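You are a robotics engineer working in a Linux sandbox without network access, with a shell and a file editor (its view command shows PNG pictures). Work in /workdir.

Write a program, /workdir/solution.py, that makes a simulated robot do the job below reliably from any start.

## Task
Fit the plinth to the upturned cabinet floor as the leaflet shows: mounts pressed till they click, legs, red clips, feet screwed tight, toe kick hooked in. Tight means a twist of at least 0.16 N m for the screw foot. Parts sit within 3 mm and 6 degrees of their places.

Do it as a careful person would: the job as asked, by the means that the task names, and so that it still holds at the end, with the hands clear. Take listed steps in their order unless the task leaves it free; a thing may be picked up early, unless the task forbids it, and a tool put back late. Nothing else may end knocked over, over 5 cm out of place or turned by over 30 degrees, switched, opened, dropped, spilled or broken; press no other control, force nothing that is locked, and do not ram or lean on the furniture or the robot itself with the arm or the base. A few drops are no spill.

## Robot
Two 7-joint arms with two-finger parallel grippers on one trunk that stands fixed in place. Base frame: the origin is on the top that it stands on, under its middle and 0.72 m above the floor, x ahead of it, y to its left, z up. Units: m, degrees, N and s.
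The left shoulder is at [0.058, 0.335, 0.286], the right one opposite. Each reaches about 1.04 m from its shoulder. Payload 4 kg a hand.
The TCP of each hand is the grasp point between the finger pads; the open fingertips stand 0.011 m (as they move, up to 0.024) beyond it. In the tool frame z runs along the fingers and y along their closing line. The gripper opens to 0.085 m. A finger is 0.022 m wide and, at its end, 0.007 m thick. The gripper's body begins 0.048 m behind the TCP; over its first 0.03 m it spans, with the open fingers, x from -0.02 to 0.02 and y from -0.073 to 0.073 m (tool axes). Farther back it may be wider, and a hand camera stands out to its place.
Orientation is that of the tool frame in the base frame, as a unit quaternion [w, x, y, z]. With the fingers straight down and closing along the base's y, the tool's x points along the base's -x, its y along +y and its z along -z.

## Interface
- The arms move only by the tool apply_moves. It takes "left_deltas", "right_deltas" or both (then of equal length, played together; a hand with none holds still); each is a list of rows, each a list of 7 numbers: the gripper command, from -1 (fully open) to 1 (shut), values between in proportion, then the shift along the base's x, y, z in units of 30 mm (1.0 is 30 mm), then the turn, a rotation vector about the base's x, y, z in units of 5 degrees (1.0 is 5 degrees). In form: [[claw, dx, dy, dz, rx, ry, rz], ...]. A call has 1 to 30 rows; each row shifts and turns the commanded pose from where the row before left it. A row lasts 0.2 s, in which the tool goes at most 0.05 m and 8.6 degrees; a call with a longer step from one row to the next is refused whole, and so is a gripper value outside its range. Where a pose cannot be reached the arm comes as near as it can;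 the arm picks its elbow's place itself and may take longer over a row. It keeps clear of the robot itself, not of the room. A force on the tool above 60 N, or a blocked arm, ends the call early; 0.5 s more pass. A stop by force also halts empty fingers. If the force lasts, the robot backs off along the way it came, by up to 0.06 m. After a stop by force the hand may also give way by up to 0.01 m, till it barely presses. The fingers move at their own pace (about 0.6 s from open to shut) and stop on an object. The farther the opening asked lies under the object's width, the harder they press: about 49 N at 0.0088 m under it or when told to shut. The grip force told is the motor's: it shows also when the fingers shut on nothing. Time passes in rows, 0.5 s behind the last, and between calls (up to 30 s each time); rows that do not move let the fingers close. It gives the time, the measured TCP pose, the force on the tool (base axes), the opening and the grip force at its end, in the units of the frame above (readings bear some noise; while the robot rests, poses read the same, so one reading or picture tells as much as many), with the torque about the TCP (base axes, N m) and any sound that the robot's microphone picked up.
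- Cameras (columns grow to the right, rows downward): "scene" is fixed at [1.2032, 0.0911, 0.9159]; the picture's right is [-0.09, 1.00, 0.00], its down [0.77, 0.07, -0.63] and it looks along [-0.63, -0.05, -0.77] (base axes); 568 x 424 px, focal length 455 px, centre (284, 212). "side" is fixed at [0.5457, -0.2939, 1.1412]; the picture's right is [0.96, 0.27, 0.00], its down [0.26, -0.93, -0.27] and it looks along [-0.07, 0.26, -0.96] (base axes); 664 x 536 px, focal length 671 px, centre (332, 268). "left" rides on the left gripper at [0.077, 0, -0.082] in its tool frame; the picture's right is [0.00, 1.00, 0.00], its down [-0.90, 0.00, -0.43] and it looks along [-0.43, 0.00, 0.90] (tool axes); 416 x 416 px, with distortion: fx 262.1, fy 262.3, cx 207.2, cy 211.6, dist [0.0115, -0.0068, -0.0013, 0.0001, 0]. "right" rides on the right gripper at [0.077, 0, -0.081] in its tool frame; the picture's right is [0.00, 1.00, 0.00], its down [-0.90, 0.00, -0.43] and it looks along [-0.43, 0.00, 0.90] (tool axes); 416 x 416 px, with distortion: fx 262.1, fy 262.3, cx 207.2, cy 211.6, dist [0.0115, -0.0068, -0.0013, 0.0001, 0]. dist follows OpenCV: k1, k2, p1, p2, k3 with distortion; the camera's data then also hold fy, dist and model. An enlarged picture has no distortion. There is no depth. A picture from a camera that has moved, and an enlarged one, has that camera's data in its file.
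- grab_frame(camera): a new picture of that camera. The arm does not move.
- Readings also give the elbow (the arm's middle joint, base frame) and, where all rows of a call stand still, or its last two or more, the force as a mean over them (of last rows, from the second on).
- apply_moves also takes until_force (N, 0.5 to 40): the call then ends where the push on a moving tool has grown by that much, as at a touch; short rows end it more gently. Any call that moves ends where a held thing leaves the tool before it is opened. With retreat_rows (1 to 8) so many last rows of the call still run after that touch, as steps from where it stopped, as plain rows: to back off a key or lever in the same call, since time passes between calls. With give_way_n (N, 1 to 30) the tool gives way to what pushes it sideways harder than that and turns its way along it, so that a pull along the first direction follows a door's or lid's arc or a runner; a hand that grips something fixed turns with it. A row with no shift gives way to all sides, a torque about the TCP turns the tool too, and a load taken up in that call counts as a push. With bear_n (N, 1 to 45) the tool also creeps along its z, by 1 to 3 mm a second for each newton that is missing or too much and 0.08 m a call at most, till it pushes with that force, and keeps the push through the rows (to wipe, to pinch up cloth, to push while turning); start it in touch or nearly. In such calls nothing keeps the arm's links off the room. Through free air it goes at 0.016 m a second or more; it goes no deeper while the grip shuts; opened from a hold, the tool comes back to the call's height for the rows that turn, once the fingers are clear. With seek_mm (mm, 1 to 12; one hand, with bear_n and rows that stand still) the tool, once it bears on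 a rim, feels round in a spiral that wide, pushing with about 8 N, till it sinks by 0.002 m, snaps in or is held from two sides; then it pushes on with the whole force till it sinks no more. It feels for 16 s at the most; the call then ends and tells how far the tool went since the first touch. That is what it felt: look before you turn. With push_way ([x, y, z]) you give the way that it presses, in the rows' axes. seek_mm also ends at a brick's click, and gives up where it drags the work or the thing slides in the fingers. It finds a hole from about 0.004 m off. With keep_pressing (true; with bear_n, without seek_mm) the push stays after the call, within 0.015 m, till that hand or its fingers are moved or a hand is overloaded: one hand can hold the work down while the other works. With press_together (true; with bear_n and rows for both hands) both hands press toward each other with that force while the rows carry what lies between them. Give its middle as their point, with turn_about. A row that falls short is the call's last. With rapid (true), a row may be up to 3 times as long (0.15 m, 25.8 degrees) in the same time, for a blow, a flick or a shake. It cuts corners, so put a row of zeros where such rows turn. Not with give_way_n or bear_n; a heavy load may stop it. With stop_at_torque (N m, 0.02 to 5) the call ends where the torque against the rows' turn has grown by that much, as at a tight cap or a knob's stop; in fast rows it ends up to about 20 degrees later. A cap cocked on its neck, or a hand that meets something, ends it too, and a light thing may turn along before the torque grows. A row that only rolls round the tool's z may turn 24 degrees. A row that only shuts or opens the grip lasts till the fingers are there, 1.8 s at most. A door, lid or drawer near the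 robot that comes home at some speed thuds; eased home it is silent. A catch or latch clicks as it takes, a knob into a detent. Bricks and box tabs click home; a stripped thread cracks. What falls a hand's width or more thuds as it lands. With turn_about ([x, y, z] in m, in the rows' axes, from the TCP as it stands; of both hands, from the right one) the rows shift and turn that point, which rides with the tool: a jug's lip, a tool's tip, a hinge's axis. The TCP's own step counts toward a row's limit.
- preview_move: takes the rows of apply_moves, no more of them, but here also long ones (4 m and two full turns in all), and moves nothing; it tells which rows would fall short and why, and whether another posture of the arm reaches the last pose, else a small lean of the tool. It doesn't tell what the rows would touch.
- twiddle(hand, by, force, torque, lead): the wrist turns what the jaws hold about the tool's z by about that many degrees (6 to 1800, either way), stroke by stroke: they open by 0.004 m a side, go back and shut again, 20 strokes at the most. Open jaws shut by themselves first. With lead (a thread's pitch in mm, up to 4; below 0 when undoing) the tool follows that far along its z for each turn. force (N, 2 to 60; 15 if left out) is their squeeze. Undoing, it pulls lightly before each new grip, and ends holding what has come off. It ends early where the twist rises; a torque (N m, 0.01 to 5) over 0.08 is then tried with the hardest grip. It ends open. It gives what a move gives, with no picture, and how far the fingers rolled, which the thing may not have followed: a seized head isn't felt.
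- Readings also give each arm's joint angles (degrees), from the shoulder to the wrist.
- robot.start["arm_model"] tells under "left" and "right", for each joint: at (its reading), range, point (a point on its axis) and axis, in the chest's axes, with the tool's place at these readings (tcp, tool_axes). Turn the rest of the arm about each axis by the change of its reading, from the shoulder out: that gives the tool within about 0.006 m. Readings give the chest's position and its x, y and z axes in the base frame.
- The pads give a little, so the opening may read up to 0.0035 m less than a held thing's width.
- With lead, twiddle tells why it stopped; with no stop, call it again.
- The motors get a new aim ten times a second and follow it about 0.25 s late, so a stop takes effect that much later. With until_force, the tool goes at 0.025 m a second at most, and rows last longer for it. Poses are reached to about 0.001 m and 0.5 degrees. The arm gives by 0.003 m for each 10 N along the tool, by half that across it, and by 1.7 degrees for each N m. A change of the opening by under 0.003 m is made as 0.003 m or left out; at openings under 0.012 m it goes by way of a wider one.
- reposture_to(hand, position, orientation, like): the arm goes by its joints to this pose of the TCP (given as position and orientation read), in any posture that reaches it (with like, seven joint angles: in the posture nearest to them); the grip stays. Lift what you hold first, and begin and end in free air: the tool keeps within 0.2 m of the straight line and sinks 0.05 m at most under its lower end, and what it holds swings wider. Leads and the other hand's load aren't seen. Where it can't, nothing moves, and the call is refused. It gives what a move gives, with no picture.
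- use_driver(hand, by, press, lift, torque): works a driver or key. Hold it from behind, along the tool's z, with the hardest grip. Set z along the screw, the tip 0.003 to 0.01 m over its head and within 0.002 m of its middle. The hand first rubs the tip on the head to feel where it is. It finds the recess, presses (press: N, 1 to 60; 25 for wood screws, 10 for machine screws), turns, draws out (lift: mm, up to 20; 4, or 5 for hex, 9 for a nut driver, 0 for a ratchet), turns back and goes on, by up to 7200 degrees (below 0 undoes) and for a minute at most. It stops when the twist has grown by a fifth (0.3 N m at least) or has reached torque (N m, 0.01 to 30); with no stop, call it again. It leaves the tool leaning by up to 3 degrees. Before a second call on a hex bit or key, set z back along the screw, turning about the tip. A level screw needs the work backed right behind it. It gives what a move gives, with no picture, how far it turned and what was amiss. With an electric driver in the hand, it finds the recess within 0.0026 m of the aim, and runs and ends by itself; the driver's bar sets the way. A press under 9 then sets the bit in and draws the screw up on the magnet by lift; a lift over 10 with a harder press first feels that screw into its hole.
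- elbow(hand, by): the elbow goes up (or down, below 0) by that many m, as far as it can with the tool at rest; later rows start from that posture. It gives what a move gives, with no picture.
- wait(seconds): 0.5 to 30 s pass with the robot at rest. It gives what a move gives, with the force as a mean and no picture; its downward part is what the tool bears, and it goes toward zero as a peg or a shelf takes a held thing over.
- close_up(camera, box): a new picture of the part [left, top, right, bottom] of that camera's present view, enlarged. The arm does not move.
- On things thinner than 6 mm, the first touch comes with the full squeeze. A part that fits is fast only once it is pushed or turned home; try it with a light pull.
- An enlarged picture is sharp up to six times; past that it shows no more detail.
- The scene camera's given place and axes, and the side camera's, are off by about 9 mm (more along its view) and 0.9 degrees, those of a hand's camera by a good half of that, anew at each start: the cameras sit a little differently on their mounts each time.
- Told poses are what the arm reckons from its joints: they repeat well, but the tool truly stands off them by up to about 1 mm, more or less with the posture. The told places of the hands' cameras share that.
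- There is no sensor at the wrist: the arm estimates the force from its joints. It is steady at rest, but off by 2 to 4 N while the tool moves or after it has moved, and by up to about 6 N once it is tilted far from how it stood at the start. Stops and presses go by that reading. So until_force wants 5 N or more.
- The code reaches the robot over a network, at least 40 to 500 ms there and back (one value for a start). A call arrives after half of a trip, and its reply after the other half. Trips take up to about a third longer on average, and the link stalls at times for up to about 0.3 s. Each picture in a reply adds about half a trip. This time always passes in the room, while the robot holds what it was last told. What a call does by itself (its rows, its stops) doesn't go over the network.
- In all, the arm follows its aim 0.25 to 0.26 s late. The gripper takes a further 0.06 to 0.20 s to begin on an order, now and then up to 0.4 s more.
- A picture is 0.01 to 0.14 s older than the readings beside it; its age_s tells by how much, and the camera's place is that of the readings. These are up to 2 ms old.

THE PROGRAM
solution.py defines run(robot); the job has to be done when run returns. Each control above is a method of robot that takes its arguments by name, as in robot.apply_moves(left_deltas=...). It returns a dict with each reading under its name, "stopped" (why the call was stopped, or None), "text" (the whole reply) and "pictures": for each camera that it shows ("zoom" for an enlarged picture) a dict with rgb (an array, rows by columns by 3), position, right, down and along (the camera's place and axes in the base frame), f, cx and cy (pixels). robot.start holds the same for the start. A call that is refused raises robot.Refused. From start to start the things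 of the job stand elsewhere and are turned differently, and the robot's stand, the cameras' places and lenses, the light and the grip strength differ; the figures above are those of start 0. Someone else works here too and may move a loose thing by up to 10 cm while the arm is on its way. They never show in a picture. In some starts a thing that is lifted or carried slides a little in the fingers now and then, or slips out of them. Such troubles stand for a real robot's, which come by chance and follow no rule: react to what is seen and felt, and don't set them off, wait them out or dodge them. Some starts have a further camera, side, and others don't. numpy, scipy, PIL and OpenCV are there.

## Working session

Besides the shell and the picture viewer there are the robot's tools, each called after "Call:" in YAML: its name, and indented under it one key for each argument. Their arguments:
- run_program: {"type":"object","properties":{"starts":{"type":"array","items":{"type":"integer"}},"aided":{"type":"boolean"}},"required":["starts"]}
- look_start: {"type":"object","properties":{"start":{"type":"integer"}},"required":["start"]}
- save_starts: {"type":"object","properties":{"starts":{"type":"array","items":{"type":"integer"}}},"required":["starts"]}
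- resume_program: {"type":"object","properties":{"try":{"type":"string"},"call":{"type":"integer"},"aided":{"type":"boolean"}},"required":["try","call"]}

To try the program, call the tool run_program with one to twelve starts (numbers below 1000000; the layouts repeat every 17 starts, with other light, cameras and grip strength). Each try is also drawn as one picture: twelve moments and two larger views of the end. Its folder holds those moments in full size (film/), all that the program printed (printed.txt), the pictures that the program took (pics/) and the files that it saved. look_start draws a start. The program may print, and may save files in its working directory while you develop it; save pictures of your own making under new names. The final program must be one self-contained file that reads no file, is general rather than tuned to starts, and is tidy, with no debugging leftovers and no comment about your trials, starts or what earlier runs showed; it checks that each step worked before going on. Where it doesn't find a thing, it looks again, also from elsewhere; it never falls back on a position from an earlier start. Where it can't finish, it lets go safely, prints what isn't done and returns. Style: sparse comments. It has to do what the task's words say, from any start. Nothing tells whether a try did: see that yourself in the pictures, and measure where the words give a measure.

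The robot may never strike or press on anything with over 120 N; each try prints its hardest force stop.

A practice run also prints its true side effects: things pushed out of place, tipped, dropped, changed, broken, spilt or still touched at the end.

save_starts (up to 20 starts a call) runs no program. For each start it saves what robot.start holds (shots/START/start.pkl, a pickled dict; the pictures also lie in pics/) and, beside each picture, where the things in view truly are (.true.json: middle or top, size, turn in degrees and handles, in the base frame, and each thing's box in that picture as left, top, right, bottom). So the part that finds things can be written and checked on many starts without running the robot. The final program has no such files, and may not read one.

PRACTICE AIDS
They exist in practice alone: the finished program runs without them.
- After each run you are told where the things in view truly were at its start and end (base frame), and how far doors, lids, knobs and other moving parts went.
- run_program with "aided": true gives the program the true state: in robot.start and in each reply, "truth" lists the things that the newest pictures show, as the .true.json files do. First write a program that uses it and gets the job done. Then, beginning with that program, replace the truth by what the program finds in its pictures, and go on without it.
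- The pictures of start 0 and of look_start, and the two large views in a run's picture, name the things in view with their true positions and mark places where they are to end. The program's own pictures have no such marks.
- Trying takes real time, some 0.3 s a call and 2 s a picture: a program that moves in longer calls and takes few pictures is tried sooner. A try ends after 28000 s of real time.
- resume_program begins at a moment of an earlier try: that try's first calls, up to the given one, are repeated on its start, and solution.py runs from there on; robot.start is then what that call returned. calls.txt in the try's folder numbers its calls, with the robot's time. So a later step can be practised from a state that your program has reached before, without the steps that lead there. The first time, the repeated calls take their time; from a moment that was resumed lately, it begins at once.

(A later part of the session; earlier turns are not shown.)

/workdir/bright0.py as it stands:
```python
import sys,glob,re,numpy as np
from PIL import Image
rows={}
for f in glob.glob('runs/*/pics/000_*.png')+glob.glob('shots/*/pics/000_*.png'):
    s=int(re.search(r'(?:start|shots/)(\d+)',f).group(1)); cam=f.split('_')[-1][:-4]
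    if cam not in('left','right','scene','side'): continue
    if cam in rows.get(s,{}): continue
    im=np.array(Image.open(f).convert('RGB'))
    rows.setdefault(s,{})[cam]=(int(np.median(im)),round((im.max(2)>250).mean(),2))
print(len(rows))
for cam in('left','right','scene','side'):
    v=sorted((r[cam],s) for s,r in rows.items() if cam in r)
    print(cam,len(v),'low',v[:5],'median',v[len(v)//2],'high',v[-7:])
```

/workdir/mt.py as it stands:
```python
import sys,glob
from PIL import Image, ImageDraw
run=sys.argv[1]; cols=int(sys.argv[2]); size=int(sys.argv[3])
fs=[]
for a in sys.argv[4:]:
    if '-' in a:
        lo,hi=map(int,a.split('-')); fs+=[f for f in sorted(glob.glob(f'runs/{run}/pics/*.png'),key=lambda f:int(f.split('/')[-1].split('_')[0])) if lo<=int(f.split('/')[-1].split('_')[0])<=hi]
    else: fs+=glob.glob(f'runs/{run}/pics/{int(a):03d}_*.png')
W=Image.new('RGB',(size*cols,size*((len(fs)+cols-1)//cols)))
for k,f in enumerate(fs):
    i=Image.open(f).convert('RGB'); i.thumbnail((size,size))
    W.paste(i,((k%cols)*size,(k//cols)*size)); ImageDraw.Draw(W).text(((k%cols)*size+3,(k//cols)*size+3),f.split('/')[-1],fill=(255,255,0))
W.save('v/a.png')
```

```bash
cd /workdir && sed -i 's/round((im.max(2)>250).mean(),2)/round(float((im.max(2)>250).mean()),2)/' bright0.py && python3 bright0.py; cat src/g_arm.py
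```

```text
119
left 119 low [((106, 0.0), 2010), ((107, 0.0), 2180), ((109, 0.0), 53), ((110, 0.0), 52), ((110, 0.0), 2004)] median ((135, 0.0), 5) high [((163, 0.0), 2043), ((163, 0.0), 2046), ((164, 0.0), 54), ((169, 0.11), 1001), ((171, 0.11), 2047), ((174, 0.13), 40), ((178, 0.01), 2031)]
right 119 low [((98, 0.0), 2010), ((99, 0.0), 60), ((103, 0.0), 2019), ((104, 0.0), 53), ((106, 0.0), 2049)] median ((133, 0.0), 2050) high [((168, 0.14), 14), ((170, 0.03), 2013), ((170, 0.09), 0), ((173, 0.02), 12), ((174, 0.02), 69), ((179, 0.08), 2039), ((255, 0.8), 89)]
scene 119 low [((96, 0.0), 52), ((97, 0.0), 2019), ((102, 0.0), 71), ((103, 0.0), 68), ((105, 0.0), 2030)] median ((127, 0.0), 2016) high [((157, 0.01), 35), ((157, 0.04), 2036), ((160, 0.07), 2047), ((163, 0.11), 2041), ((164, 0.12), 62), ((165, 0.13), 2045), ((169, 0.18), 54)]
side 119 low [((91, 0.0), 50), ((99, 0.0), 68), ((100, 0.0), 53), ((104, 0.0), 2030), ((105, 0.0), 87)] median ((129, 0.0), 80) high [((158, 0.01), 2039), ((158, 0.03), 54), ((159, 0.04), 2041), ((161, 0.01), 12), ((174, 0.08), 2032), ((177, 0.09), 77), ((178, 0.14), 51)]
# ---------------------------------------------------------------- cameras and arms

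def camera_pose(picture):
    axes = np.column_stack([picture[k] for k in ("right", "down", "along")])
    return pose(picture["position"], Rotation.from_matrix(axes).as_matrix())


class Camera:
    """A fixed camera, or one that rides on an arm; mount is its pose as measured."""

    def __init__(self, rig, name, arm=None):
        picture = rig.robot.start["pictures"][name]
        self.rig, self.name, self.arm = rig, name, arm
        self.told = inv(arm.T) @ camera_pose(picture) if arm else camera_pose(picture)
        self.mount = self.told
        self.f, self.centre = picture["f"], np.array([picture["cx"], picture["cy"]])
        self.size = np.array(picture["rgb"].shape[1::-1])

    def enlarge(self, low, high):
        box = [int(v) for v in (*low, *high)]
        return self.rig.call("close_up", camera=self.name, box=box)["pictures"]["zoom"]

    def view(self, picture):
        tool = np.eye(4)
        if self.arm:
            tool = pose(self.arm.T[:3, 3], camera_pose(picture)[:3, :3] @ self.told[:3, :3].T)
        view = View(picture, self, tool)
        view.hands = [(hand(arm.width).shape, arm.T) for arm in self.rig.arms]
        view.links = np.vstack([spheres for arm in self.rig.arms for spheres in arm.links(arm.q)[:2]])
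        return view

    def close_up(self, points):
        """A picture enlarged to just hold the points."""
        q = place(inv((self.arm.T if self.arm else np.eye(4)) @ self.mount), points)
        pixels = self.f * q[:, :2] / np.maximum(q[:, 2:], 0.02) + self.centre
        low, high = np.clip(pixels.min(0), 0, self.size), np.clip(pixels.max(0), 0, self.size)
        side = int(np.clip(1.1 * (high - low).max() + 16, 80, self.size.min()))
        low = np.clip((low + high - side) // 2, 0, self.size - side)
        return self.view(self.enlarge(low, low + side))

    def panorama(self, tiles=2):
        """The whole view, put together from enlarged tiles."""
        size, span = self.size * tiles, self.size // tiles + 4
        whole = {"f": self.f * tiles, "cx": self.centre[0] * tiles, "cy": self.centre[1] * tiles}
        rgb = np.zeros((size[1], size[0], 3), np.uint8)
        for cell in itertools.product(range(tiles), repeat=2):
            low = np.array(cell) * (self.size - span) // (tiles - 1)
            tile = self.enlarge(low, low + span)
            s = whole["f"] / tile["f"]
            warp = np.array([[s, 0, whole["cx"] - 0.5 - s * (tile["cx"] - 0.5)],
                             [0, s, whole["cy"] - 0.5 - s * (tile["cy"] - 0.5)]])
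            (u0, v0), (u1, v1) = np.array(cell) * self.size, (np.array(cell) + 1) * self.size
            rgb[v0:v1, u0:u1] = cv2.warpAffine(tile["rgb"], warp, tuple(size), flags=cv2.INTER_CUBIC,
                                               borderMode=cv2.BORDER_REPLICATE)[v0:v1, u0:u1]
        return self.view({**tile, **whole, "rgb": rgb})


class Arm(Chain):
    LEVERS = np.radians([0.8, 0.8, 0.6, 0.6, 0.35, 0.35, 0.17])

    def __init__(self, rig, side):
        start = rig.robot.start
        points = start["arm_model"][side]["point"]
        super().__init__(np.add(start["chest position"], (*points[0][:2], points[1][2])))
        self.rig, self.side = rig, side
        self.load = self.grip = self.held = None
        self.read(start)
        self.claw, self.aim = -1.0, self.T
        self.camera = Camera(rig, side, self)
        column = np.array([rod(50, 0, 335, *self.shoulder[:2] / MM)])
        self.column = Body(column, shape=outline(column))

    def read(self, reply):
        if f"{self.side}_position" in reply:
            w, x, y, z = reply[f"{self.side}_orientation"]
            self.T = pose(reply[f"{self.side}_position"], Rotation.from_quat([x, y, z, w]).as_matrix())
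            self.q = self.signs * reply[f"{self.side}_joint angles"]
            self.width = reply[f"{self.side}_grip_width"]
            self.force = np.array(reply[f"{self.side}_wrist_force"])
            if self.load:
                self.load.T = self.T @ self.grip

    @property
    def holding(self):
        return self.load is not None and abs(self.width - self.held) < 0.004 + 0.1 * self.held

    @property
    def other(self):
        return next(arm for arm in self.rig.arms if arm is not self)

    # ---- where the arm has room

    def links(self, q):
        """Spheres along the upper arm, those beyond it up to the gripper, and the tool pose."""
        elbow, wrist, T = self.forward(q)

        def along(a, b, shares, r):
            centres = a[..., None, :] + np.array(shares)[:, None] * (b - a)[..., None, :]
            return np.concatenate([centres, np.full(centres.shape[:-1] + (1,), r)], -1)

        upper = along(self.shoulder + 0 * elbow, elbow, np.linspace(0.2, 1, 8), 0.062)
        lower = np.concatenate([along(elbow, wrist, np.linspace(0.15, 1, 7), 0.056),
                                along(wrist, T[..., :3, 3], (0.13, 0.26, 0.39, 0.5), 0.052)], -2)
        return upper, lower, T

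    def bodies(self, q=None):
        """This arm as an obstacle."""
        upper, lower, T = self.links(self.q if q is None else q)
        spheres = np.vstack([upper, lower])
        return [Body(np.column_stack([spheres[:, :3], np.zeros((len(spheres), 4)), spheres[:, 3] + 0.01])),
                Body(hand(self.width).solids, T)] + ([Body(self.load.solids, T @ self.grip)] if self.load else [])

    def link_room(self, q, bodies):
        upper, lower, T = self.links(q)
        fist = carried(T, np.array([(0, 0, -0.08, 0.07), (0.07, 0, -0.1, 0.03), (0.05, 0, -0.17, 0.045)]))
        far = np.concatenate([lower[..., 4:, :], fist], -2)
        fold = np.linalg.norm(far[..., None, :3] - upper[..., None, :5, :3], axis=-1) - far[..., 3:] - 0.062
        return np.minimum.reduce([clearance(bodies, np.concatenate([upper, lower], -2)) - 0.005,
                                  clearance([self.column], lower) - 0.005, fold.min((-1, -2))])

    def room(self, q, bodies):
        """The least gap of the arm, as it is gripping now, in each posture."""
        spheres = hand(self.width).balls
        if self.load:
            spheres = np.vstack([spheres, carried(self.grip, self.load.kind.balls)])
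        return np.minimum(self.link_room(q, bodies),
                          clearance(bodies + [self.column], carried(self.forward(q)[2], spheres)))

    def posture(self, poses, bodies, near=None):
        """Cost and joint angles of the best posture that goes through these tool poses in a row."""
        q, strain = self.postures(np.asarray(poses))
        cost = strain.max(0) + np.where((abs(np.diff(q, axis=0)) < 45).all((0, 2)), 0, np.inf)
        if near is not None:
            cost = cost + np.nan_to_num(abs(q[0] - near).max(-1)) / 150
        some = np.flatnonzero(np.isfinite(cost))
        if not len(some):
            return np.inf, None
        cost = cost[some] + cramp(self.link_room(q[:, some], bodies).min(0), 0.025)
        return cost.min(), q[0, some[cost.argmin()]] if np.isfinite(cost.min()) else None

    def toll(self, a, b, bodies):
        """The cost of going straight between two postures: inf if not clear. A load is best kept low and inland."""
        steps = int(np.linalg.norm((b - a) * self.LEVERS) / 0.012) + 3
        q = np.linspace(a, b, steps)
        gaps = self.room(q, bodies)
        T = self.forward(q)[2]
        tips = (T @ self.grip if self.load else T)[:, :3, 3]
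        leeway = 0.25 * np.linalg.norm(tips - tips[[0, -1], None], axis=-1)
        needed = np.minimum((gaps[[0, -1], None] + leeway).min(0), 0.02) - 0.002
        lowest = np.minimum((tips[[0, -1], 2, None] + leeway).min(0), 0.09 if self.load else 0.13) - 0.012
        if (gaps < needed).any() or (tips[:, 2] < lowest).any():
            return np.inf
        if not self.load:
            return 0.0
        inland = (place(inv(self.rig.jig), tips)[:, :2] - BENCH[0]).min(1)
        if inland.min() < min(inland[0], inland[-1], 0.11) - 0.02:
            return np.inf
        return duration(a, b) * np.mean(30 * np.maximum(tips[:, 2] - 0.1, 0) + 30 * np.maximum(0.18 - inland, 0))

    def nearest(self, T, q):
        """The posture for a tool pose that is most like another; that one if there is none."""
        options, strain = self.postures(T)
        cost = strain + np.nan_to_num(abs(options - q).max(-1)) / 10
        return options[cost.argmin()] if np.isfinite(cost.min()) else q

    def waypoints(self, goal):
        """Postures along the tool's straight way to the goal, over it, and nearer to the shoulder."""
        nodes, line = [], np.linspace(self.q, goal, 4)
        tools = self.forward(line)[2]
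        moves = [rise * Z for rise in (0.04, 0.1, 0.2)]
        if self.load:
            moves += [rise * Z + aside * self.rig.jig[:3, 1] for rise in (0, 0.02, 0.06) for aside in (0, 0.06)]
        for q, T, p in zip(line, tools, np.linspace(tools[0, :3, 3], tools[-1, :3, 3], 4)):
            nodes += [self.nearest(pose(p + move, T[:3, :3]), q) for move in moves]
        for q, T in zip(line[[0, -1]], tools[[0, -1]]):
            for p in np.linspace(T[:3, 3], self.shoulder * (1, 0.3, 1) + 0.4 * X, 4)[1:]:
                q = self.nearest(pose(p, T[:3, :3]), q)
                nodes.append(q)
        return nodes

    def route(self, goal, bodies):
        """Postures to go through on the way to the goal, or None."""
        toll = functools.cache(lambda i, k: self.toll(nodes[i], nodes[k], bodies))
        nodes = [self.q, goal]
        if toll(0, 1) < 2:
            return [goal]
        nodes += self.waypoints(goal)
        random = np.random.default_rng(self.rig.calls)
        for extra in (0, 60, 150):
            fresh = self.q + random.uniform(0, 1, (extra, 1)) * (goal - self.q)
            fresh += random.normal((0, -15, 0, 0, 0, 0, 0), (20, 20, 20, 20, 20, 20, 45), (extra, 7))
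            nodes += list(fresh[np.isfinite(self.strain(fresh))])
            q = np.array(nodes)
            times = duration(q[:, None], q) + 4 * np.maximum(self.forward(q)[2][:, 2, 3] - 0.2, 0)
            way = shortest(times, toll, {1, *np.flatnonzero(self.room(q, bodies) > 0.012)})
            if way:
                return q[way[1:]]
        return None

    # ---- moving

    def rows(self, rows, end, **options):
        """Plays rows that take the commanded pose to the end; tells why they stopped early, if they did."""
        rows = [[self.claw, *map(float, row)] for row in rows]
        reply = self.rig.call("apply_moves", **{f"{self.side}_deltas": rows}, **options)
        self.aim = self.T if reply["stopped"] else end
        return self.checked(reply)["stopped"]

    def checked(self, reply):
        if self.load and not self.holding:
            raise Trouble(f"the {self.load.kind.name} slipped out of the {self.side} hand")
        return reply

    def slide(self, T, pace=0.04, **options):
        """A straight move, by so much a row."""
        shift, spin = T[:3, 3] - self.aim[:3, 3], rotvec(T[:3, :3] @ self.aim[:3, :3].T)
        count = int(np.clip(np.ceil(max(np.linalg.norm(shift) / pace, np.linalg.norm(spin) / 6)), 1, 30))
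        return self.rows([np.r_[shift / 0.03, spin / 5] / count] * count, T, **options)

    def settle(self):
        """Comes to rest in free air, and takes note if the tool stands off its aim."""
        self.checked(self.rig.call("wait", seconds=0.5))
        if np.linalg.norm(self.T[:3, 3] - self.aim[:3, 3]) > 0.7 * MM or np.linalg.norm(
                rotvec(self.T[:3, :3] @ self.aim[:3, :3].T)) > 0.3:
            self.aim = self.T

    def jaws(self, width):
        self.claw = float(np.clip(1 - 2 * width / FULL_OPEN, -1, 1))
        self.rows([np.zeros(6)], self.aim)

    def swing(self, start, goal):
        """Goes straight by the joints, in pieces that are short enough for the robot to accept."""
        way = self.forward(np.linspace(start, goal, 15))[2]
        p = way[:, :3, 3]
        stray = np.linalg.norm(p - np.linspace(p[0], p[-1], 15), axis=1).max()
        reply = None
        if stray < 0.16 and p[:, 2].min() > min(p[0, 2], p[-1, 2]) - 0.035:
            x, y, z, w = Rotation.from_matrix(way[-1, :3, :3]).as_quat().tolist()
            with contextlib.suppress(Trouble):
                reply = self.rig.call("reposture_to", hand=self.side, position=p[-1].tolist(),
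                                      orientation=[w, x, y, z], like=(goal * self.signs).tolist())
        if reply:
            self.aim = self.T if reply["stopped"] else way[-1]
            stopped = self.checked(reply)["stopped"]
        elif abs(goal - start).max() < 12:
            stopped = self.slide(way[-1], pace=0.02)
        else:
            self.swing(start, (start + goal) / 2)
            return self.swing((start + goal) / 2, goal)
        if stopped:
            raise Trouble(f"the {self.side} arm was stopped on its way: {stopped}")

    def go(self, goal):
        way = self.route(goal, self.rig.obstacles(self) + self.other.bodies())
        if way is None:
            raise Trouble(f"no clear way for the {self.side} arm")
        for q in way:
            self.swing(self.q, q)
        self.settle()

    def park(self):
        """Out to its own side, clear of the work and of the other arm."""
        home = pose(self.shoulder + (0.32, 0.24 * self.out, 0.13), turn(Z, 180 + 35 * self.out) @ DOWN)
        if np.linalg.norm(self.T[:3, 3] - home[:3, 3]) > 0.02:
            options = [(*self.posture([home @ pose(R=turn(Z, a))], self.rig.obstacles(self), self.q), a)
                       for a in range(-120, 121, 30)]
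            self.go(min(options, key=lambda option: option[0] + abs(option[2]) / 200)[1])


def duration(a, b):
    return abs(a - b).max(-1) / 20 + 1.5


def shortest(times, toll, usable):
    """The cheapest way from node 0 to node 1, or None; each step's toll is worked out only when it matters."""
    queue, done = [(0.0, 0.0, True, [0])], set()
    while queue:
        bound, spent, paid, way = heapq.heappop(queue)
        if way[-1] in done or np.isinf(bound):
            continue
        if not paid:
            heapq.heappush(queue, (bound + toll(*way[-2:]), spent + toll(*way[-2:]), True, way))
        elif way[-1] == 1:
            return way
        else:
            done.add(way[-1])
            for k in usable - done:
                cost = spent + times[way[-1], k]
                heapq.heappush(queue, (cost + times[k, 1] * (k != 1), cost, False, way + [k]))
    return None


def cramp(gap, wanted):
    """The cost of a gap that is smaller than wanted."""
    return np.where(gap > 0, 3 * np.maximum(1 - gap / wanted, 0) ** 2, np.inf)


def ranked(bounds, weigh, most=None):
    """Options from the cheapest up; weigh(k) gives (cost, plan), and the cost is never under bounds[k]."""
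    waiting = []
    for k in np.argsort(bounds, kind="stable")[:np.isfinite(bounds).sum()][:most]:
        while waiting and waiting[0][0] <= bounds[k] + 0.1:
            yield heapq.heappop(waiting)[::2]
        cost, plan = weigh(k)
        if np.isfinite(cost):
            heapq.heappush(waiting, (cost, k, plan))
    yield from (option[::2] for option in sorted(waiting))


def least(*options):
    return min(options, key=lambda option: option[0])


def cheapest(bounds, weigh, most=None):
    return next(ranked(bounds, weigh, most), (np.inf, None))


class Rig:
    """The robot and what is known of the things round it."""

    def __init__(self, robot):
        self.robot = robot
        self.calls = 0
        self.heard = []
        self.arms = [Arm(self, side) for side in ("left", "right")]
        self.fixed = [Camera(self, name) for name in ("scene", "side") if name in robot.start["pictures"]]
        mast = np.array([rod(48, 0, 70), rod(32, 70, 90), slab(-102, 69, -26, 26, 84, 112), rod(22, 110, 1200)])
        self.mast = Body(mast + (0, 0, 0, 0, 0, 0, 0, 0.004), shape=outline(mast))
        self.behind = [Body([slab(-600, 0, -22, 22, 110, 1200)]), Body([slab(-900, -350, -1500, 1500, 0, 1500)])]
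        self.fixtures = [Body([slab(150, 1500, -1000, 1000, 0, 200)])]
        self.jig = None
        self.parts = []
        self.failures = []

    def call(self, name, **arguments):
        try:
            reply = getattr(self.robot, name)(**arguments)
        except self.robot.Refused as refusal:
            raise Trouble(f"{name} was refused: {refusal}") from None
        finally:
            self.calls += 1
        for arm in self.arms:
            arm.read(reply)
        if reply.get("heard"):
            self.heard.append(str(reply["heard"]))
        return reply

    def obstacles(self, arm=None, but=()):
        spared = (*but, *(one.load for one in self.arms))
        columns = [one.column for one in self.arms if one is not arm]
        return self.fixtures + [self.mast] + self.behind + columns + [part for part in self.parts if part not in spared]

    def shunned(self, arm, tools):
        """A cost for tool poses that are like those in which this arm has failed."""
        cost = np.zeros(len(tools))
        for one, T in self.failures:
            alike = np.sum(tools[:, :3, :3] * T[:3, :3], (1, 2)) > 1 + 2 * np.cos(np.radians(25))
            cost += 2.0 * (one is arm) * (alike & (np.linalg.norm(tools[:, :3, 3] - T[:3, 3], axis=1) < 0.02))
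        return cost

    def known(self, but=()):
        """The things that may hide a part."""
        bodies = self.fixtures + [self.mast] + [arm.column for arm in self.arms] + self.parts
        return [body for body in bodies if body.shape and body not in but]

    def viewpoint(self, arm, spots, distance, earlier):
        """The cost and posture for seeing the spots well, and otherwise than the earlier views."""
        middle = spots.mean(0)
        ways = np.array([turn(Z, a) @ turn(Y, b) @ Z for b in (12, 27, 42, 57) for a in range(0, 360, 30)])
        busy = arm.other.bodies() if arm.other.load else []
        eyes = middle + distance * ways
        lines = np.linspace(spots, eyes[:, None], 12, axis=2)[:, :, 1:]
        blockers = [(body.shape, body.T) for body in self.known() if not isinstance(body, Part) or body.kind is KICK]
        hidden = np.mean([hidden_from(eye, spots, blockers) for eye in eyes] | (
            clearance(busy[:2], np.pad(lines, [(0, 0)] * 3 + [(0, 1)])) < 0), 1)
        for view in earlier:
            hidden += np.maximum(1 - angle(ways, view.eye - middle) / 45, 0) ** 2
        aimed = np.array([pose(middle + distance * way, align(Z, way) @ turn(Z, roll) @ DOWN @ turn(X, -9))
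                          for way in ways for roll in range(0, 360, 30)])
        tools = aimed @ inv(arm.camera.mount)
        bounds = 12 * np.repeat(hidden, 12) + (angle(tools[:, :3, 2], -Z) / 40) ** 2
        for view in earlier:
            if view.camera is arm.camera:
                bounds += np.maximum(1 - angle(tools[:, :3, 0], view.tool[:3, 0]) / 90, 0) ** 2 * 3
        bodies = self.obstacles(arm) + busy

        def weigh(k):
            cost, q = arm.posture([tools[k]], bodies, arm.q)
            return cost + bounds[k] + (0 if q is None else cramp(arm.room(q, bodies) - 0.01, 0.02)), q

        return cheapest(bounds + arm.postures(tools)[1].min(-1), weigh, 400)

    def look(self, spots, distance, earlier=(), arms=None, tiles=2):
        """A new view of the spots by whichever hand's camera gets there best."""
        options = [(*self.viewpoint(arm, spots, distance, earlier), arm) for arm in arms or self.arms if not arm.load]
        cost, q, arm = least(*options)
        if not np.isfinite(cost):
            raise Trouble("no place to look from")
        if not arm.other.load:
            arm.other.park()
        arm.go(q)
        if arm.claw > -1:
            arm.jaws(FULL_OPEN)
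        return arm.camera.panorama(tiles) if tiles > 1 else arm.camera.close_up(spots)
```

```bash
cd /workdir; python3 mt.py 023_start89 4 390 371 376 382 392 402 456; cat src/h_floor.py | sed -n 30,105p; sed -n 1,64p src/j_plan.py; sed -n 110,225p src/j_plan.py
```

```text
def match_holes(spots, near=None, slack=0.0):
    """The floor's pose that puts most holes on spots, and the pairs (hole, spot)."""
    best = (0, None, [])
    spans = np.linalg.norm(spots[:, None] - spots, axis=-1)
    for a, b in itertools.combinations(range(len(HOLES)), 2):
        span = np.linalg.norm(HOLES[b] - HOLES[a])
        for i, j in np.argwhere(abs(spans - span) < 0.002 + 0.07 * span):
            R = turn(Z, heading(spots[j] - spots[i]) - heading(HOLES[b] - HOLES[a]))
            T = pose((spots[i] + spots[j] - R @ (HOLES[a] + HOLES[b])) / 2, R)
            if near is not None and (angle(R[:, 0], near[:3, 0]) > 5
                                     or np.linalg.norm(T[:3, 3] - near[:3, 3]) > slack):
                continue
            holes = spots[i] + (HOLES - HOLES[a]) @ R.T * spans[i, j] / span
            misses = np.linalg.norm(holes[:, None] - spots, axis=-1)
            merit = np.maximum(1 - (misses.min(1) / 0.008) ** 2, 0).sum()
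            if merit > best[0]:
                best = merit, T, [(k, misses[k].argmin()) for k in np.flatnonzero(misses.min(1) < 0.007)]
    return best[1:]


def find_floor(view):
    """The jig's pose, or None; the holes lie nearer to the floor's back edge than to its front."""
    T, pairs = match_holes(dark_spots(view, (0.55, 0), 0.55))
    if len(pairs) < 6:
        return None

    def colours(T, ys):
        points = place(T, grid(np.r_[-150:-115:5, 120:155:5] * MM, np.multiply(ys, MM), FLOOR_TOP).reshape(-1, 3))
        return np.log(view.sample(view.project(points)) + 5)

    middle = np.median(colours(T, (-10, 10, 30)), 0)
    options = T, T @ pose((0, 0.02, 0), turn(Z, 180))
    return min(options, key=lambda T: np.linalg.norm(colours(T, (-98, -94, -90)) - middle, axis=1).mean())


def calibrate(views, jig):
    """Fits the jig's pose and the cameras' mounts to the holes; gives the pose and each view's count."""
    return adjust(views, adjust(views, jig, 0.09, 6)[0], 0.015, 3)


def adjust(views, jig, slack, fewest):
    cameras = list(dict.fromkeys(view.camera for view in views))
    sightings = []
    for view in views:
        spots = dark_spots(view, jig[:3, 3], 0.17 + slack)
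        pairs = match_holes(spots, jig, slack)[1] if len(spots) else []
        holes, found = np.array(pairs if len(pairs) >= fewest else np.zeros((0, 2)), int).T
        sightings.append((HOLES[holes], (view.project(spots[found]) - view.centre) / view.f))

    spread = np.array([(5, 5, 5, 0.6, 0.6, 0.6)] * len(cameras) + [(0.4, 0.4, 0.4, 0.12, 0.12, 0.12)] * len(views))
    tools = np.array([view.tool for view in views])
    told = np.array([camera.told for camera in cameras])
    which = [cameras.index(view.camera) for view in views]

    def unpack(x):
        """The jig, the mounts and each view's pose; the arm stands off its readings a little in each."""
        offsets = x[3:].reshape(-1, 6) * spread
        errors = pose(offsets[:, :3] * MM, Rotation.from_rotvec(offsets[:, 3:], degrees=True).as_matrix())
        mounts = told @ errors[:len(cameras)]
        return jig @ pose((*x[:2] * MM, 0), turn(Z, x[2])), mounts, tools @ errors[len(cameras):] @ mounts[which]

    def misses(x):
        T, _, eyes = unpack(x)
        found = [x[3:]]
        for view, seen, (holes, rays) in zip(views, inv(eyes) @ T, sightings):
            q = place(seen, holes)
            found.append((q[:, :2] - rays * q[:, 2:]).ravel() / MM / (0.06 if view.camera.arm else 0.15))
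        return np.concatenate(found)

    x = least_squares(misses, np.zeros(3 + spread.size), method="lm").x
    T, mounts, eyes = unpack(least_squares(misses, x, loss="soft_l1", f_scale=2, x_scale="jac", max_nfev=60).x)
    for camera, mount in zip(cameras, mounts):
        camera.mount = mount
    for view, eye in zip(views, eyes):
        view.T = eye
    return T, [len(holes) for holes, _ in sightings]
# ---------------------------------------------------------------- choosing grasps

BACK = 0.08
STEEPEST = {MOUNT: 33, LEG: 63, CLIP: 33, FOOT: 12, KICK: 18}
RESTING, HANDING = 7, 10
CATCH = 180
SCREWED = 0.011
RESTS = np.array([(0, y, FLOOR_TOP) for y in (0.01, 0.07, -0.05)])


class Seat:
    """Where a part goes and how far it slides in, with the seats under it and the mouth of their parts (mm)."""

    def __init__(self, kind, T, depth=0, bases=(), mouth=(0, 0, 0), hover=45):
        self.kind, self.T, self.bases, self.mouth = kind, T, bases, np.multiply(mouth, MM)
        self.depth, self.hover = depth * MM, (depth + hover) * MM
        self.part, self.done, self.unthreaded = None, False, False

    def holds(self, part):
        """Whether the part is in this seat; a foot may be screwed on by any amount."""
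        sunk = np.clip(part.T[2, 3] - self.T[2, 3], -SCREWED * (self.kind is FOOT), 0)
        return self.kind.near(part.T, shifted(self.T, sunk * Z), 4, 6)

    def fill(self, part):
        self.part, part.seated, self.done, self.unthreaded = part, True, self.kind is not FOOT, False

    def empty(self):
        part, self.part, self.done = self.part, None, False
        part.seated = False
        return part


def backed(tools, by=BACK):
    return tools @ pose(-by * Z)


def lift(part):
    return max(0.05, 0.095 - part.T[2, 3])


def tilt(tools):
    return angle(tools[..., :3, 2], -Z)


def peeping(tool, hover):
    """Over the tool's place, and a little aside so that the camera sees past the held part."""
    return shifted(tool, hover * Z - 0.025 * unit(tool[:3, 0] * (1, 1, 0)))


def crowding(tool, width, bodies, spare, rise=0.0):
    """The cost of narrow gaps as the hand comes in along its axis, spare wider a side, and goes up shut."""
    coming = carried(np.array([backed(tool, by) for by in (0, 0.02, 0.045, BACK)]), hand(width + 2 * spare).balls)
    going = carried(shifted(tool, np.arange(0, rise + 0.001, 0.025)[:, None] * Z), hand(width).balls)
    return cramp(clearance(bodies, np.vstack([*coming, *going]), 0.005), 0.005)


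def reaching(arm, tools, cost):
    """Adds the arm's least strain in each pose to the cost."""
    cost = cost.copy()
    k = np.flatnonzero(np.isfinite(cost))
    if len(k):
        cost[k] += arm.postures(tools[k])[1].min(-1)
    return cost


    def upright(self, arm, grasp, width):
        """Puts the part on a seat or else on a rest."""
        found = self.put(arm, grasp, width, self.seats)
        return found if found[0] < RESTING else least(found, self.put(arm, grasp, width, self.rests))

    def anyhow(self, arm):
        """Puts the held part on a rest whichever way up it is, with the hand upright."""
        grasp, R = inv(arm.grip), DOWN @ arm.grip[:3, :3]
        low = min((self.kind.shape.corners @ R[2]).min(), R[2] @ grasp[:3, 3] - fingertip(arm.held) - 0.004)
        return self.put(arm, grasp, arm.held, self.free(self.spots(R, low, 360), [np.eye(4)]))

    def putting(self, arm, g):
        """The cost of setting the part down upright by one of the kind's grasps."""
        if (arm, g) not in self.known:
            self.known[arm, g] = self.upright(arm, *(column[g] for column in self.kind.grasps[:2]))[0]
        return self.known[arm, g]

    def takings(self, arm, grasp, width):
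        """The grasps and widths by which the other hand could take the part over, the best first."""
        grasps, widths, costs = self.kind.grasps
        aloft = pose(2 * Z)
        theirs = (self.kind.turns[:, None] @ grasps).reshape(-1, 4, 4)
        holder = [Body(hand(width + 2 * spare).solids, aloft @ backed(grasp, by))
                  for spare, by in ((0, 0), (0.005, 0), (0.005, 0.03))]
        apart = np.where(angle(theirs[:, :3, 2], grasp[:3, 2]) > 55, HANDING, np.inf)

        def weigh(k):
            g = k % len(grasps)
            cost = apart[k] + costs[g] + crowding(aloft @ theirs[k], widths[g], holder, 0.006)
            return cost + (self.putting(arm.other, g) if np.isfinite(cost) else 0), (theirs[k], widths[g])

        return ranked(apart + np.tile(costs + self.bounds, len(self.kind.turns)), weigh)

    def pick(self, parts):
        """The cost, then the best part, arm, tool pose, grasp, width, spare opening and posture to begin with."""
        grasps, widths, costs = self.kind.grasps
        ahead = np.minimum(self.bounds, HANDING + 1)

        @functools.cache
        def onward(arm, g):
            cost = self.putting(arm, g)
            if cost > HANDING + 1:
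                cost = min(cost, next(self.takings(arm, grasps[g], widths[g]), [np.inf])[0])
            return cost

        def weigh(k):
            _, cost, part, arm, tool, g, spare = options[k]
            cost += crowding(tool, widths[g], self.rig.obstacles(arm, [part]), spare, lift(part))
            if spare > 0.02:
                cost += cramp(clearance([part], carried(tool, hand(FULL_OPEN).balls)), 0.005)
            if np.isinf(cost):
                return np.inf, None
            for by, more in ((BACK, 0), (BACK / 2, 1)):
                poses = backed(tool, by), tool, shifted(tool, lift(part) * Z)
                strain, q = arm.posture(poses, self.rig.obstacles(arm), arm.q)
                if q is not None:
                    return cost + more + strain + onward(arm, g), (part, arm, tool, grasps[g], widths[g], spare, q)
            return np.inf, None

        found = (np.inf, None)
        for spare, twist, extra in ((0.009, 0, 0), (0.004, 0, 3), (0.03, 22, 14), (0.03, -22, 14),
                                    (0.03, 42, 17), (0.03, -42, 17)):
            options = []
            for part, arm in itertools.product(parts, self.rig.arms) if extra + 1 < found[0] else ():
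                spun = pose(part.T[:3, 3], turn(Z, twist) @ part.T[:3, :3])
                tools = (spun @ self.kind.turns[:, None] @ grasps).reshape(-1, 4, 4)
                some = np.flatnonzero(tilt(tools) < 72)
                tools, g = tools[some], some % len(grasps)
                cost = extra + costs[g] + (tilt(tools) / 50) ** 2 + self.rig.shunned(arm, tools)
                bounds = reaching(arm, tools, cost + ahead[g])
                options += [(bounds[k], cost[k], part, arm, tools[k], g[k], spare)
                            for k in np.flatnonzero(bounds < found[0])]
            found = least(found, cheapest([option[0] for option in options], weigh))
        return found

    def meeting(self, arm):
        """The cost of a hand-over, then the other hand's grasp and width, and both arms' postures."""
        grasp = inv(arm.grip)
        found = (np.inf, None)
        for cost, (theirs, width) in itertools.islice(self.takings(arm, grasp, arm.held), 4):
            across = align(grasp[:3, 2] - theirs[:3, 2], -arm.out * Y)
            poses = np.array([pose(place(self.rig.jig, (0, 0.02, z)), turn(Z, a) @ turn(X, b) @ turn(Y, c) @ across)
                              for z in (0.19, 0.25, 0.32) for a in (0, -30, 30) for b in (0, -30, 30)
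                              for c in range(0, 360, 30)])
            costs = cost + 15 * (poses[:, 2, 3] - 0.19) + self.rig.shunned(arm, poses @ grasp)

            def weigh(k):
                mine, other = poses[k] @ grasp, poses[k] @ theirs
                gap = min(clearance(self.bodies[arm], np.vstack([
                    carried(mine, hand(arm.held).balls), carried(poses[k], self.kind.balls)])),
                    clearance(self.bodies[arm.other], carried(other, hand(width + 0.012).balls)))
                first, q = arm.posture([mine, backed(mine)], self.bodies[arm], arm.q)
                if q is None:
                    return np.inf, None
                second, p = arm.other.posture([backed(other), other], self.bodies[arm.other] + arm.bodies(q)[:1],
                                              arm.other.q)
                return costs[k] + cramp(gap - 0.01, 0.02) + first + second, (theirs, width, q, p)

            bounds = reaching(arm, poses @ grasp, reaching(arm.other, poses @ theirs, costs))
            found = least(found, cheapest(bounds, weigh))
        return found


def screwing(rig, foot):
    """The cost, then the arm, tool pose and posture for turning a foot from above."""
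    tools = pose(foot.T[:3, 3] + (0.001 + fingertip(0.042)) * Z, turn(Z, np.arange(0, 360, 15)) @ DOWN)
    options = [(np.inf, None)]
    for arm in rig.arms:
        for tool, cost in zip(tools, rig.shunned(arm, tools)):
            strain, q = arm.posture([backed(tool), tool, tool @ pose(R=turn(Z, 40))], rig.obstacles(arm), arm.q)
            if q is not None:
                options.append((cost + strain + ((q[6] + 45) / 45) ** 2, (arm, tool, q)))
    return least(*options)
```

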